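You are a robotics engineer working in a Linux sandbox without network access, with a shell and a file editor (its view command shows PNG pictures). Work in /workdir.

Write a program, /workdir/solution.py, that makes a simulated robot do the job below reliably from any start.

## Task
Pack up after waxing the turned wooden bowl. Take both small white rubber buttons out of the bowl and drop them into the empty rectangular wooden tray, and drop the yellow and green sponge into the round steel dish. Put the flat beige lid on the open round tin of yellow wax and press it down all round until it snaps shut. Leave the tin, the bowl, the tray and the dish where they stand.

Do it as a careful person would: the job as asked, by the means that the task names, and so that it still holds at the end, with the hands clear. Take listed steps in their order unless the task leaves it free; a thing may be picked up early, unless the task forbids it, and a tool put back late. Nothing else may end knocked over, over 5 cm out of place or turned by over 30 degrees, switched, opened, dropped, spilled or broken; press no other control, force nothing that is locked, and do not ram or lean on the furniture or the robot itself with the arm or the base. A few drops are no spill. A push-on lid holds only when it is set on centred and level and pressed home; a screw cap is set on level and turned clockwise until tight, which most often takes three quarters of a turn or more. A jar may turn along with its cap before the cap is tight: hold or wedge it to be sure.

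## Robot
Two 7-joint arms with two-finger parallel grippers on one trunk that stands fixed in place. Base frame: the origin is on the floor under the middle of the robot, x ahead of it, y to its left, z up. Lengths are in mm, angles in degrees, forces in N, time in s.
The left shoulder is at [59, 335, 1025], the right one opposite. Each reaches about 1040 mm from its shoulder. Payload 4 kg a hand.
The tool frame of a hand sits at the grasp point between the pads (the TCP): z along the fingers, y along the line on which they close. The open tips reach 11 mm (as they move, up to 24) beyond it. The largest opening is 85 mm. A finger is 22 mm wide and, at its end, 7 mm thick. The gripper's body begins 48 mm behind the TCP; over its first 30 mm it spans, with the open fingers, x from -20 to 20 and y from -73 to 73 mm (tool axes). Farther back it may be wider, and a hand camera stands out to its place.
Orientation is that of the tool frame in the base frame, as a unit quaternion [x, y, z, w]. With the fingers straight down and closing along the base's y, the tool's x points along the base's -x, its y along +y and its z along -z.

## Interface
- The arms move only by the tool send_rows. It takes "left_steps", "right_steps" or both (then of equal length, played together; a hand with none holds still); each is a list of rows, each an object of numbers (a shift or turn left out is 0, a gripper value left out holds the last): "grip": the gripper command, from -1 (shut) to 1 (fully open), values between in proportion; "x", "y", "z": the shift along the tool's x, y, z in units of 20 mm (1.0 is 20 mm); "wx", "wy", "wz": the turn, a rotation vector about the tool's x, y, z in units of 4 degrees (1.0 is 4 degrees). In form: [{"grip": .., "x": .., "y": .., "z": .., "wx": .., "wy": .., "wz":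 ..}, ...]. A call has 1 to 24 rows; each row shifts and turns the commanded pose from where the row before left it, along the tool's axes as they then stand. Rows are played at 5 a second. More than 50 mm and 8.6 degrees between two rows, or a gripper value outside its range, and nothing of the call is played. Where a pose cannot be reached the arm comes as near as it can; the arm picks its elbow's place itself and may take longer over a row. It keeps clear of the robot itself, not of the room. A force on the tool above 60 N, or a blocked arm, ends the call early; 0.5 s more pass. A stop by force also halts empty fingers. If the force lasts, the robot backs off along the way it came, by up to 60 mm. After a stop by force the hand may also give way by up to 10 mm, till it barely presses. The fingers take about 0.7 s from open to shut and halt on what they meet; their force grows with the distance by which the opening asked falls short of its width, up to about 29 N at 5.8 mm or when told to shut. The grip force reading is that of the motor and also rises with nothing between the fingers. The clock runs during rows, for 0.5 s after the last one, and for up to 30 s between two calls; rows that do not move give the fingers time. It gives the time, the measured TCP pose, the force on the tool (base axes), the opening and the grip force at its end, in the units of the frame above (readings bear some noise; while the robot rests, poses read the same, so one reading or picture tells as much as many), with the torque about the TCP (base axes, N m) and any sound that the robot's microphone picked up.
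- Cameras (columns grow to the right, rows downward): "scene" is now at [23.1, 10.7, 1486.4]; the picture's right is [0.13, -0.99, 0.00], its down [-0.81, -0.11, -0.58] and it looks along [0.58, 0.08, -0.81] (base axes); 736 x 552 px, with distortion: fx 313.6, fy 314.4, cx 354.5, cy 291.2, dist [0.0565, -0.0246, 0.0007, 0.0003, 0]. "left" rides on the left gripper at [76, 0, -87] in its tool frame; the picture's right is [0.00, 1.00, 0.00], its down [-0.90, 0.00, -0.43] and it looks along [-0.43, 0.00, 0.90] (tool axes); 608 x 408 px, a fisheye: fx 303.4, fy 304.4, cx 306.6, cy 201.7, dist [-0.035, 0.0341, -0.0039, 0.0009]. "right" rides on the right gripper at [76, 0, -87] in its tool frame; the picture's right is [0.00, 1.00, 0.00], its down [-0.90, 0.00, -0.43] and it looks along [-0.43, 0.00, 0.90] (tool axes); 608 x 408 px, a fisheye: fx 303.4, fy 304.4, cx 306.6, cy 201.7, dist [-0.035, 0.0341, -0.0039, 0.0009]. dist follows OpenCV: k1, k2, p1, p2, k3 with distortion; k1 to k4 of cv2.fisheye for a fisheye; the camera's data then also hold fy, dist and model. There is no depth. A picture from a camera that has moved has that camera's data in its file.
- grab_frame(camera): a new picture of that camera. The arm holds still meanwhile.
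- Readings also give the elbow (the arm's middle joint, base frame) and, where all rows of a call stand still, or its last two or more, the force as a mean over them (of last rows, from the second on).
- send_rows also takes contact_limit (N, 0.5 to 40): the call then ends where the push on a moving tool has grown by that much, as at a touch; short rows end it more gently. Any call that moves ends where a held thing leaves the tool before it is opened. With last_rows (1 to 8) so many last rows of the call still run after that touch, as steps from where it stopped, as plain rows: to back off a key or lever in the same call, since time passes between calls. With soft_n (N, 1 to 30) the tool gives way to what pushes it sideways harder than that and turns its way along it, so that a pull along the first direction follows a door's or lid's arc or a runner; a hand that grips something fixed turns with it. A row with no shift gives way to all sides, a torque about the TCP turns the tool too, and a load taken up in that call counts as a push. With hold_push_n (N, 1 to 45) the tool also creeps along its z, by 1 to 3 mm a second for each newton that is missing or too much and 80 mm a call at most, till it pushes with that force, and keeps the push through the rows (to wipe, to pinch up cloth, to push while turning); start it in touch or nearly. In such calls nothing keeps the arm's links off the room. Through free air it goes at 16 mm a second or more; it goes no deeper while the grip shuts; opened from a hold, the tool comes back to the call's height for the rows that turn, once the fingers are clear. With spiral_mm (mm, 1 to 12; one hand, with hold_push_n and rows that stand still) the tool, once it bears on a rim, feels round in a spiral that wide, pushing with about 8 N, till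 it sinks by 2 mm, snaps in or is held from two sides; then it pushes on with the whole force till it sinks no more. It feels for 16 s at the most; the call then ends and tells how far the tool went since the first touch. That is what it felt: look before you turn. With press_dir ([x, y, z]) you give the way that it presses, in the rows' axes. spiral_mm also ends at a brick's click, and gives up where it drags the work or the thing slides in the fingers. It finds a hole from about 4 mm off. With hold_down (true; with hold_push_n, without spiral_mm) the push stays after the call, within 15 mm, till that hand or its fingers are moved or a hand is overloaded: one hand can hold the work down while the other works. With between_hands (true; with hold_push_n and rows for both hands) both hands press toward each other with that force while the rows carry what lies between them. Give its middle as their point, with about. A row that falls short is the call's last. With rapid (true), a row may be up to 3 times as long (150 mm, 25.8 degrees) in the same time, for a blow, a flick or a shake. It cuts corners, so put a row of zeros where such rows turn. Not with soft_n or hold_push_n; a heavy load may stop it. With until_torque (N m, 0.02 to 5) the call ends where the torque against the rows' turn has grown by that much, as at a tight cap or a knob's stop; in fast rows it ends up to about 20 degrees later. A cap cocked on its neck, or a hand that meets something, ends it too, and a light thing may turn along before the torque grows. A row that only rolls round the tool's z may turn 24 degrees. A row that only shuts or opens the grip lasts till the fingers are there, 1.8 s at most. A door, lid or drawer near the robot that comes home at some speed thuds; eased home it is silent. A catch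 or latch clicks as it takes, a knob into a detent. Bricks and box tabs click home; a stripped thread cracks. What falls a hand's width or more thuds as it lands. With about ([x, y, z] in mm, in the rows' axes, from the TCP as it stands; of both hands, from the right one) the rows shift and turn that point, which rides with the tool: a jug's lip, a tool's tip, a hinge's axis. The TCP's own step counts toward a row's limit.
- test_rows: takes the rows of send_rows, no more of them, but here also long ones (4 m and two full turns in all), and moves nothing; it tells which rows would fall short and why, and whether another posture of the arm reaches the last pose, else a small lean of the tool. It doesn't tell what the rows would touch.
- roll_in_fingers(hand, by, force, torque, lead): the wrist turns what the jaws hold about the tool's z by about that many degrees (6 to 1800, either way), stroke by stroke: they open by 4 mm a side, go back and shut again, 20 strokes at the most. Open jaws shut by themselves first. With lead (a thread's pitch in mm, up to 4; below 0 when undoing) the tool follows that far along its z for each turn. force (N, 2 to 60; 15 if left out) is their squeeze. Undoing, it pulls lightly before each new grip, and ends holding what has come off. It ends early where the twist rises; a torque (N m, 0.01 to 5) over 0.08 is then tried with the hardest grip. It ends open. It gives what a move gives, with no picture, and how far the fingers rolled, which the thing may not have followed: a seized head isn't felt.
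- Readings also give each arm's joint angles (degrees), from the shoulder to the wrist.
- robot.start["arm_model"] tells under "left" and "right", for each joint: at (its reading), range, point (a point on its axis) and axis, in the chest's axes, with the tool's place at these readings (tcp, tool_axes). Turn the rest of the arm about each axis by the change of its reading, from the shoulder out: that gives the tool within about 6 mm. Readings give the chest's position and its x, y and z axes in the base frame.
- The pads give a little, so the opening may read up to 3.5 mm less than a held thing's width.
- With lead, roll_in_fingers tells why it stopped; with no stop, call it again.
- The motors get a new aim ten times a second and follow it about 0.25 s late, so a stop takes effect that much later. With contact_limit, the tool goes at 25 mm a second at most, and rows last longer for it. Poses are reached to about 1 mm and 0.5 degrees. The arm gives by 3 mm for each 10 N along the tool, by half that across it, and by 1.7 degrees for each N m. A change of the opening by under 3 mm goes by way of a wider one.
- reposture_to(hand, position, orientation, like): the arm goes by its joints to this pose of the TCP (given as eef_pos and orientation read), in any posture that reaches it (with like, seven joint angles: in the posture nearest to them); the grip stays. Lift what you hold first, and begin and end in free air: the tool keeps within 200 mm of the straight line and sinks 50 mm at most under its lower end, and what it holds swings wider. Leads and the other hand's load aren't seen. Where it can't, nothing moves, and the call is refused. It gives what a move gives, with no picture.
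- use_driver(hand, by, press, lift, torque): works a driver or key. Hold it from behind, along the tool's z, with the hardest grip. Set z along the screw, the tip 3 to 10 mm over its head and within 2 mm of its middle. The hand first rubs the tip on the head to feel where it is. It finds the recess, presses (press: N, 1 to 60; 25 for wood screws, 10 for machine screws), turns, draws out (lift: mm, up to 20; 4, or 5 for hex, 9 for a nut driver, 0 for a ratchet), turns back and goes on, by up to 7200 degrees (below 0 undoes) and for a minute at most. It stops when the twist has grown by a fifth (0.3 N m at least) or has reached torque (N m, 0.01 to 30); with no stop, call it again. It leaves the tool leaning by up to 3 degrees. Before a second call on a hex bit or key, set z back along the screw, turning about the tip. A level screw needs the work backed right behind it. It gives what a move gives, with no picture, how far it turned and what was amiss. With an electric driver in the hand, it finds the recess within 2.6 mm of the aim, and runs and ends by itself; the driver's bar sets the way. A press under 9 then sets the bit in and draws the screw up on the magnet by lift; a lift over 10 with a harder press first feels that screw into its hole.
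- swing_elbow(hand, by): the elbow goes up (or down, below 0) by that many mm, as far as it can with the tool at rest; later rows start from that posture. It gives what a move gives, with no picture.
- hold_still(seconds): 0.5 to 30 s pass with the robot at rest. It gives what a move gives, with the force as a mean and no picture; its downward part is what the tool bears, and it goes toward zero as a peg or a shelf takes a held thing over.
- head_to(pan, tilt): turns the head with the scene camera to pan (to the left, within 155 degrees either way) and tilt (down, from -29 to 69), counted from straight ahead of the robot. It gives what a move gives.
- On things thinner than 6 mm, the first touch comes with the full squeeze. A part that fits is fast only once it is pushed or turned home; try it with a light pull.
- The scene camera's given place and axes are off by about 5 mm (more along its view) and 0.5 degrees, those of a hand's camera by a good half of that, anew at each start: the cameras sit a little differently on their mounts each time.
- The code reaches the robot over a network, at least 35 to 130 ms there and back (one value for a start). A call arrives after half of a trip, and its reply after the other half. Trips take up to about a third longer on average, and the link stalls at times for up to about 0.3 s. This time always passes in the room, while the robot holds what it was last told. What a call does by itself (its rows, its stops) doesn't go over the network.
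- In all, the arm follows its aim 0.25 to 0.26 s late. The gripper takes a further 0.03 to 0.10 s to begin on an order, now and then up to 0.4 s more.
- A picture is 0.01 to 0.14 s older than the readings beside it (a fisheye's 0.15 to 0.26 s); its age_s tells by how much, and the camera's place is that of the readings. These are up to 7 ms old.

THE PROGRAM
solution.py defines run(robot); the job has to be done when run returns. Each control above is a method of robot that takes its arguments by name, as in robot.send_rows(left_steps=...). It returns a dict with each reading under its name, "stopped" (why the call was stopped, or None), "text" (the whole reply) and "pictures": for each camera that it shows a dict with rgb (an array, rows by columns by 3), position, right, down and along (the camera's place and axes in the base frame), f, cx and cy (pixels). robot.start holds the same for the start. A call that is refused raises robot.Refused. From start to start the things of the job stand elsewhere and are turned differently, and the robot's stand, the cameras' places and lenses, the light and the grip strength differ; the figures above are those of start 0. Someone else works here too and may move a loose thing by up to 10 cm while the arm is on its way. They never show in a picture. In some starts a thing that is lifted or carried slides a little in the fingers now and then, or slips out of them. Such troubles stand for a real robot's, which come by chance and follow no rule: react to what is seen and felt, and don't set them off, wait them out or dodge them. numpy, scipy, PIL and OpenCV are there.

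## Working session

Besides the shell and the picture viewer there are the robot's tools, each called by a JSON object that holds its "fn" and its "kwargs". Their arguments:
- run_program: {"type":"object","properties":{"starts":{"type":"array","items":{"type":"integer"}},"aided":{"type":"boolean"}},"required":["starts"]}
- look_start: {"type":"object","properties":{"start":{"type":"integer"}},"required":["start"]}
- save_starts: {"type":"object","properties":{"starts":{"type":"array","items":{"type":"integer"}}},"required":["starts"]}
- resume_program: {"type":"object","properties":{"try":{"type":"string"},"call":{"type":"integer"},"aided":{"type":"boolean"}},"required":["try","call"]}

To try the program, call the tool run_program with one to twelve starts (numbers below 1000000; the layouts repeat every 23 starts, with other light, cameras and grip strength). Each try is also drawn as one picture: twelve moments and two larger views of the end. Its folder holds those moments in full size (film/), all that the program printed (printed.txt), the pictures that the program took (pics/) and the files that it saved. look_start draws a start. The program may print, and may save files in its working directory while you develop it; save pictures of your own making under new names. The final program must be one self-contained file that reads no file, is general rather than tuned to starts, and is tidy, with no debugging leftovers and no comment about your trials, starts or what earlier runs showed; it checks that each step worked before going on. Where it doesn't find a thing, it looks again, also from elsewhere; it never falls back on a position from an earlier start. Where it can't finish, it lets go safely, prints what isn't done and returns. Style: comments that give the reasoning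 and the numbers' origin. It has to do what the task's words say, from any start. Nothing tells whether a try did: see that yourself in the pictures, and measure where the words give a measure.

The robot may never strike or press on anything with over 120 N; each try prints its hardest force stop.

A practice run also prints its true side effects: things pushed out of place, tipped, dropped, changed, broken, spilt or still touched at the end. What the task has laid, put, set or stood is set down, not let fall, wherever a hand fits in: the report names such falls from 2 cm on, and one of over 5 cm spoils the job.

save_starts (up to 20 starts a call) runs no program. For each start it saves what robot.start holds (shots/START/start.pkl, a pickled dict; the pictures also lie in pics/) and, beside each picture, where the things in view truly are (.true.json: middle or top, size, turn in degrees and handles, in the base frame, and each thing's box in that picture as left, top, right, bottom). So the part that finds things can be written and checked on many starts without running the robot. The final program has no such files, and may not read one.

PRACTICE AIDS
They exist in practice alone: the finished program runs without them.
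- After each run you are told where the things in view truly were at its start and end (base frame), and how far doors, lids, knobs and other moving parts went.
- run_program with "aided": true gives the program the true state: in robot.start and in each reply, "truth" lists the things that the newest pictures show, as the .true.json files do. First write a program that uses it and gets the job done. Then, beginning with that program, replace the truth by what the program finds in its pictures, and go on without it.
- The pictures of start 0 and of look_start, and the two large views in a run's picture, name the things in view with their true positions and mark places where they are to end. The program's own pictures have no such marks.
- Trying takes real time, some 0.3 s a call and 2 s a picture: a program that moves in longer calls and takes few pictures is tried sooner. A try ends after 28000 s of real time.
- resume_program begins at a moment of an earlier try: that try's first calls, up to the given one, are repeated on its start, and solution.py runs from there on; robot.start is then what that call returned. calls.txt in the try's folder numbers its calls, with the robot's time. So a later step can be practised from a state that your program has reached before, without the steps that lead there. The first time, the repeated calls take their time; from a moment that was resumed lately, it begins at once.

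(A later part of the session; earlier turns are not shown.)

View /workdir/view/sheet065_a.png

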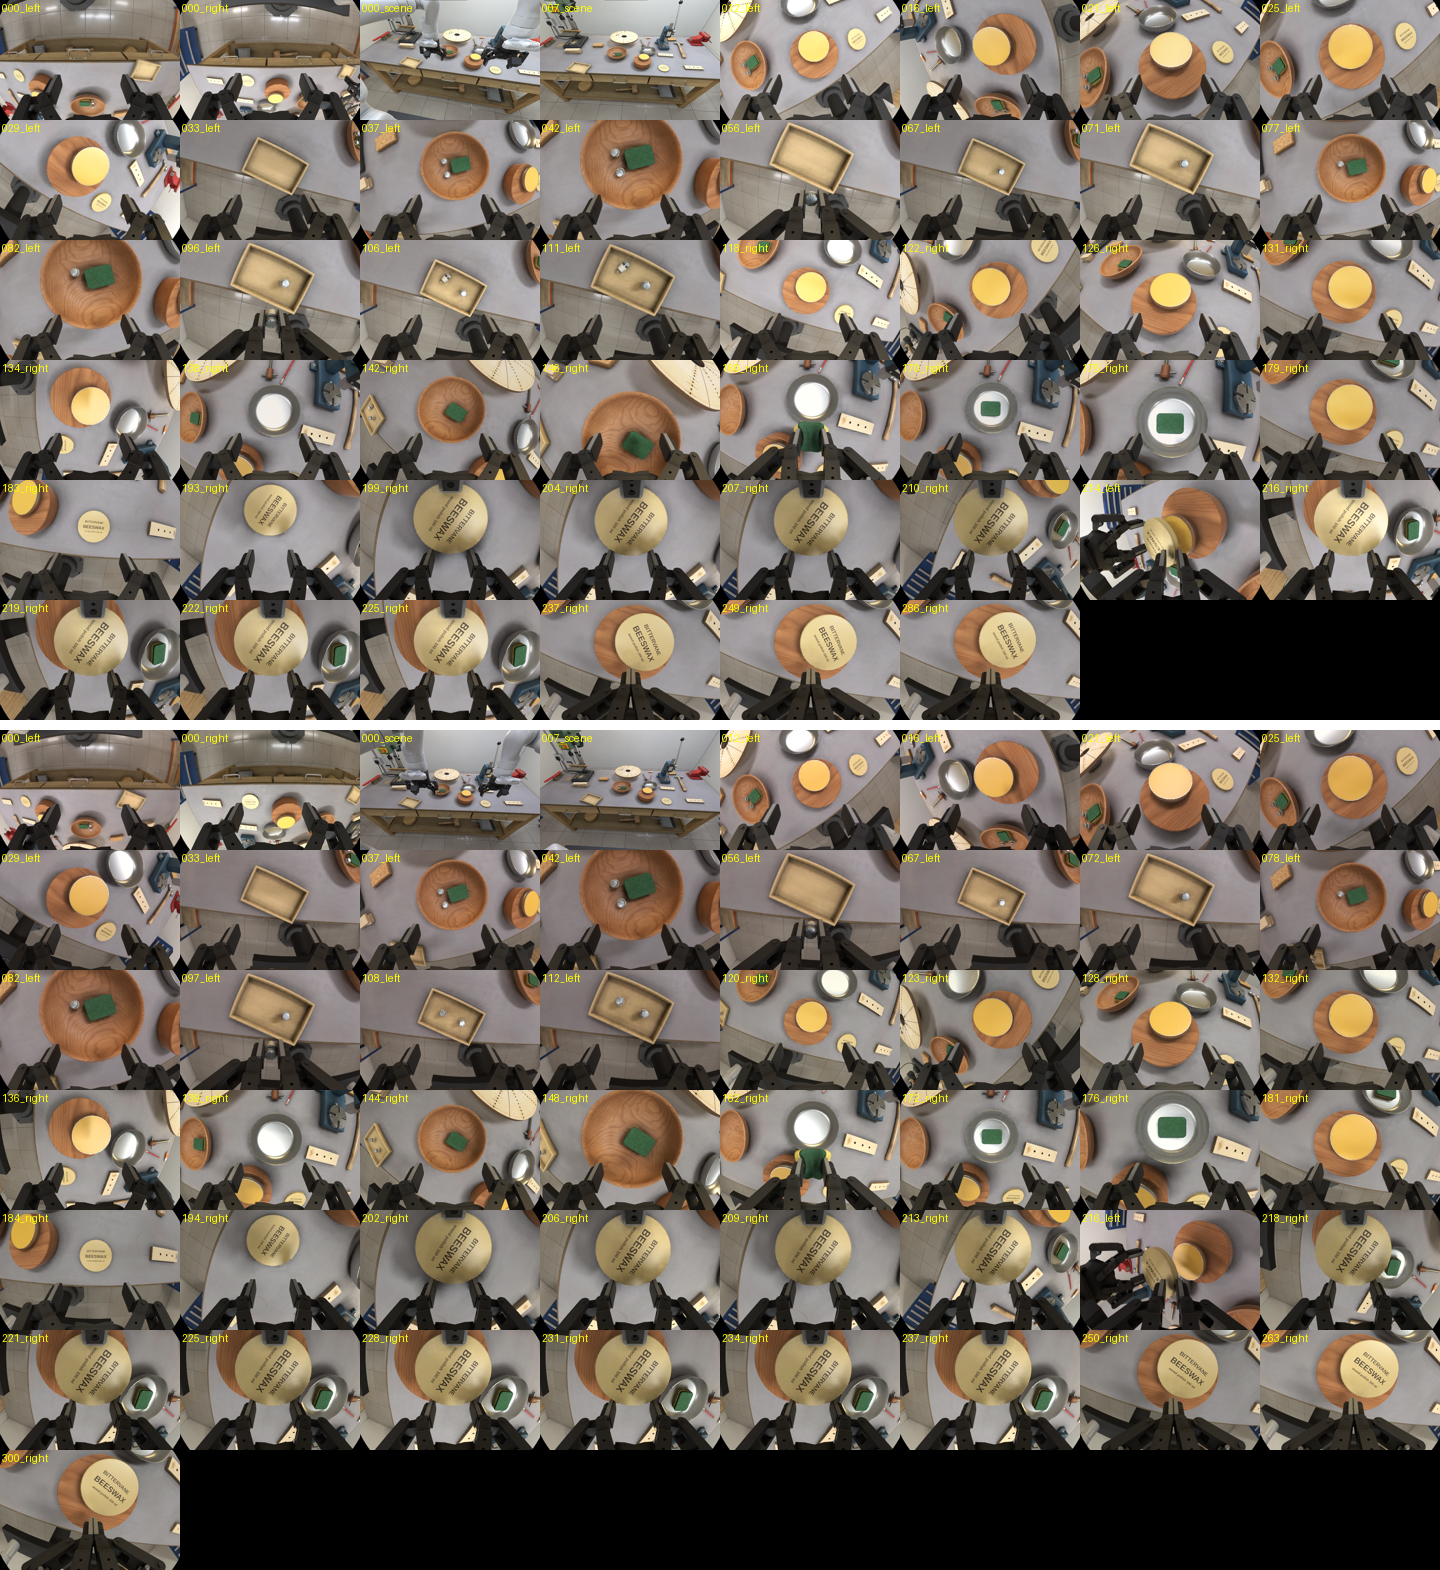

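View /workdir/view/sheet065_b.png

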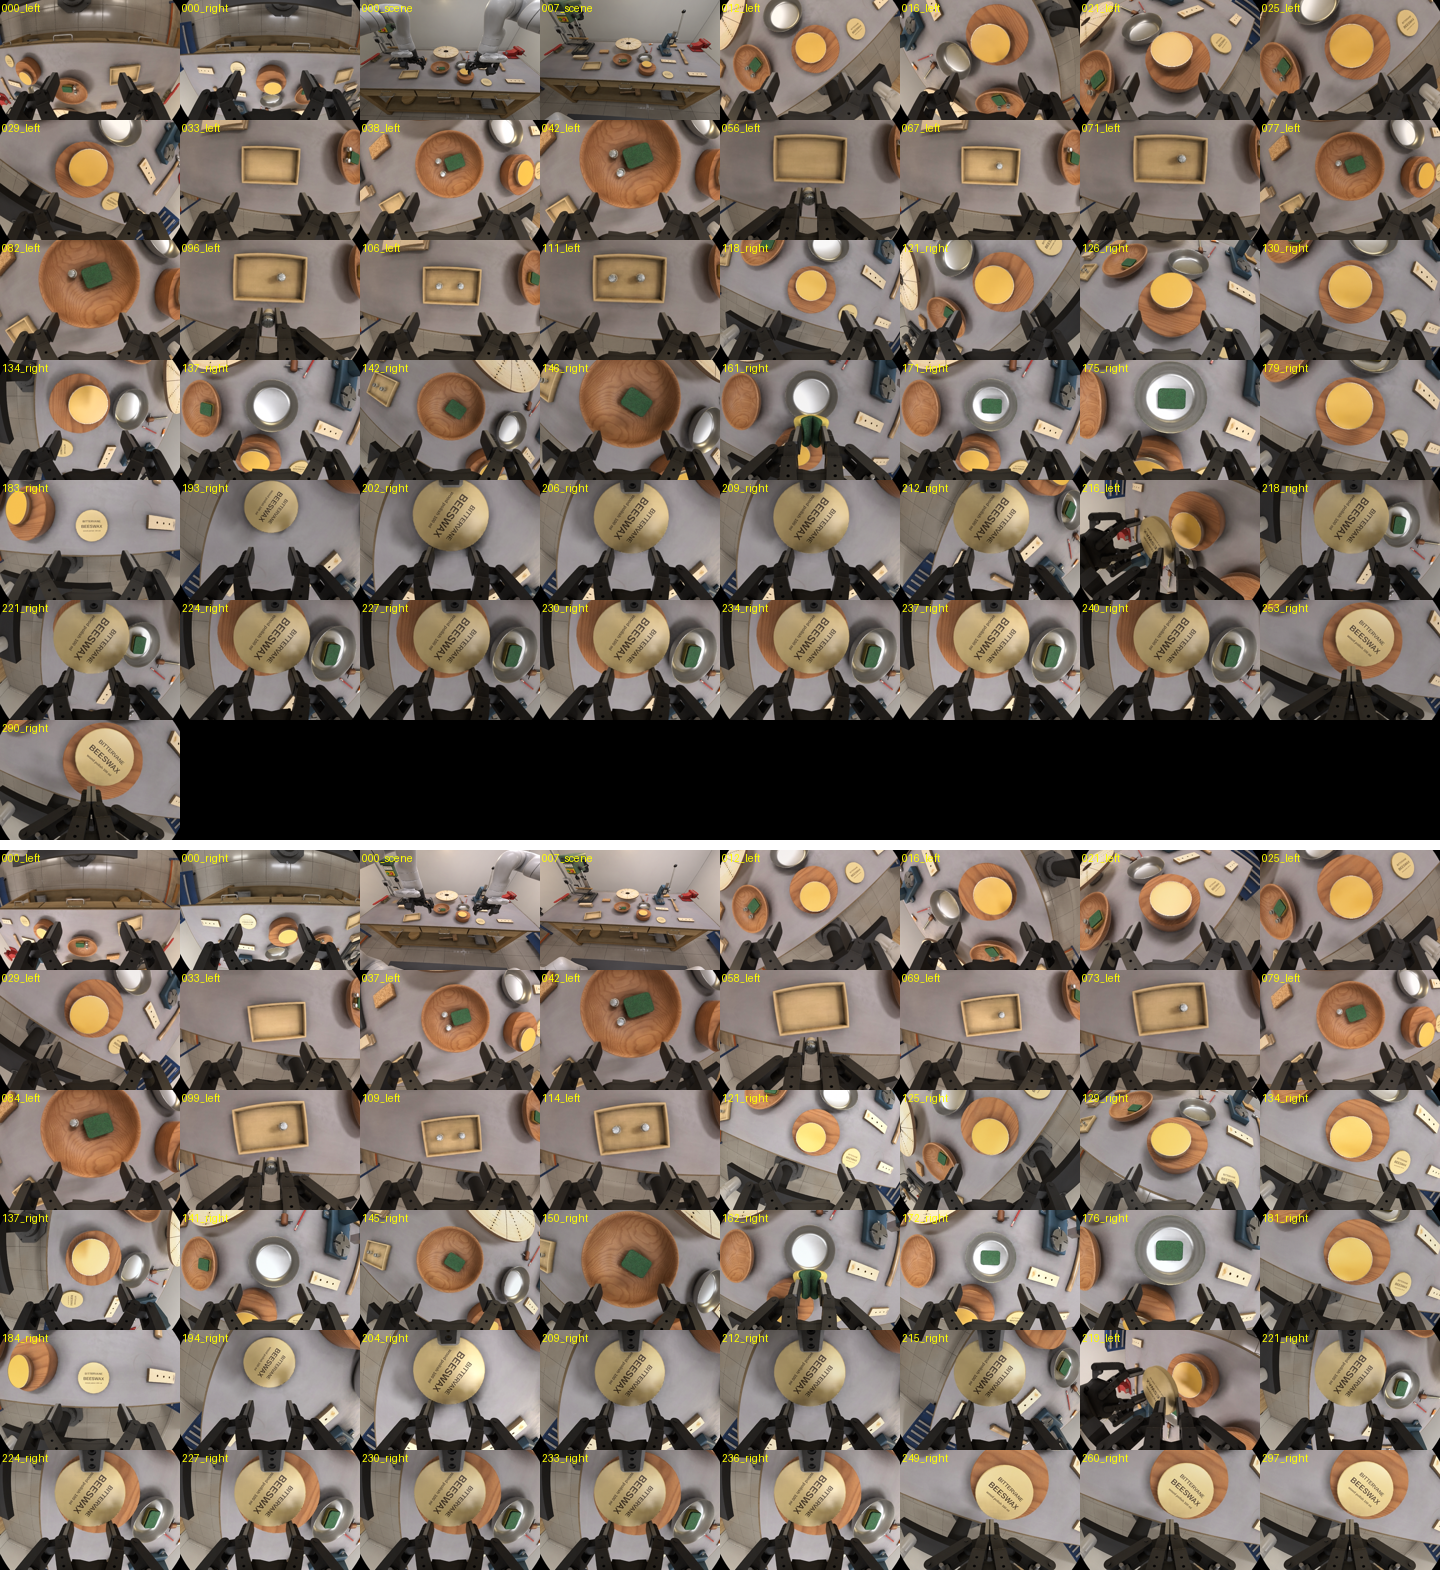

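```bash
cd /workdir && grep -n -i -E "click|snap|print\(" solution.py; echo; sed -n '/def press_lid/,/^def run/p' solution.py | head -90; sed -n '/^def run/,$p' solution.py; for d in runs/064_* runs/065_*; do md5sum $d/solution.py; done | awk '{print $1}' | sort | uniq -c; md5sum solution.py
```

```text
1081:            print(f"Trying again with the {kind.name}: {trouble}.")
1285:        print(f"Trying again with the lid: {trouble}.")
1387:    """Puts the lid on, and presses until it has been heard to snap and is seen to lie flat."""
1395:        for force in (18.0, 35.0):      # it snaps at about 8 N
1399:                if is_flat(lying) and "snap" in arms.heard:
1402:            raise Trouble("the lid lies flat on the tin, but no snap was heard")
1442:                print(f"{verdict}: {name} ({trouble}).")

def press_lid(arms, top, force):
    """Presses with the shut fingers at six places round the lid, across and across as one does
    up a wheel, and then in its middle. 28 mm out, the fingers stay over the tin's foot."""
    front = bearing(top - SHOULDER["right"])
    for offset in [*(28.0 * heading(np.array([0.0, 180.0, 60.0, 240.0, 120.0, 300.0]))), 0 * UP]:
        over, axes = pointing(top + offset + 12 * UP, front)
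        arms.go({"right": (over, axes)}, step=20.0)
        arms.send({"right": [{"z": 0.2}] * 2 + [{"z": 0.0}] * 10}, hold_push_n=force)
        # The arm has given by some 13 mm. It backs straight off by more than that first, as any
        # sideways step under load would drag the tin.
        arms.send({"right": [{"z": -0.2}] * 4})
        arms.go({"right": (over, axes)}, step=4.0, within=3.0)


def close_tin(bench):
    """Puts the lid on, and presses until it has been heard to snap and is seen to lie flat."""
    arms = bench.arms
    arms.park("left")
    lying = None
    for liked in (125.0, 105.0, 145.0, 90.0, 125.0):     # each try takes the lid from another side
        if lying is None:
            put_lid_on(bench, liked)
        lying = seat_lid(bench)
        for force in (18.0, 35.0):      # it snaps at about 8 N
            if is_flat(lying):
                press_lid(arms, lying[0], force)
                lying = inspect_lid(bench)
                if is_flat(lying) and "snap" in arms.heard:
                    return
        if is_flat(lying):
            raise Trouble("the lid lies flat on the tin, but no snap was heard")
    raise Trouble("the lid is not on the tin")


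# ================================ The job ================================

def look_over_bench(bench):
    bench.arms.park(*HANDS)
    bench.survey(FINDERS)


def clear_buttons(bench):
    bench.arms.park("right")
    bench.calibrate("left")
    put_away(bench, BUTTONS)


def clear_sponge(bench):
    bench.arms.park("left")
    bench.calibrate("right")
    put_away(bench, SPONGE)


def take_hands_away(bench):
    bench.arms.park(*HANDS)


def run(robot):
def run(robot):
    """A step that fails is begun afresh once. The later steps do not depend on it, so they are
    done even if it fails again."""
    bench = Bench(Arms(robot))
    steps = {"look over the bench": look_over_bench, "put both buttons into the tray": clear_buttons,
             "put the sponge into the dish": clear_sponge, "close the tin": close_tin,
             "take the hands away": take_hands_away}
    for name, step in steps.items():
        for verdict in ("Beginning afresh", "Not done"):
            try:
                step(bench)
                break
            except (Trouble, robot.Refused) as trouble:
                print(f"{verdict}: {name} ({trouble}).")
     23 0d2d24549dbe573d2178f5dc53aa1a8c
0d2d24549dbe573d2178f5dc53aa1a8c  solution.py
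```

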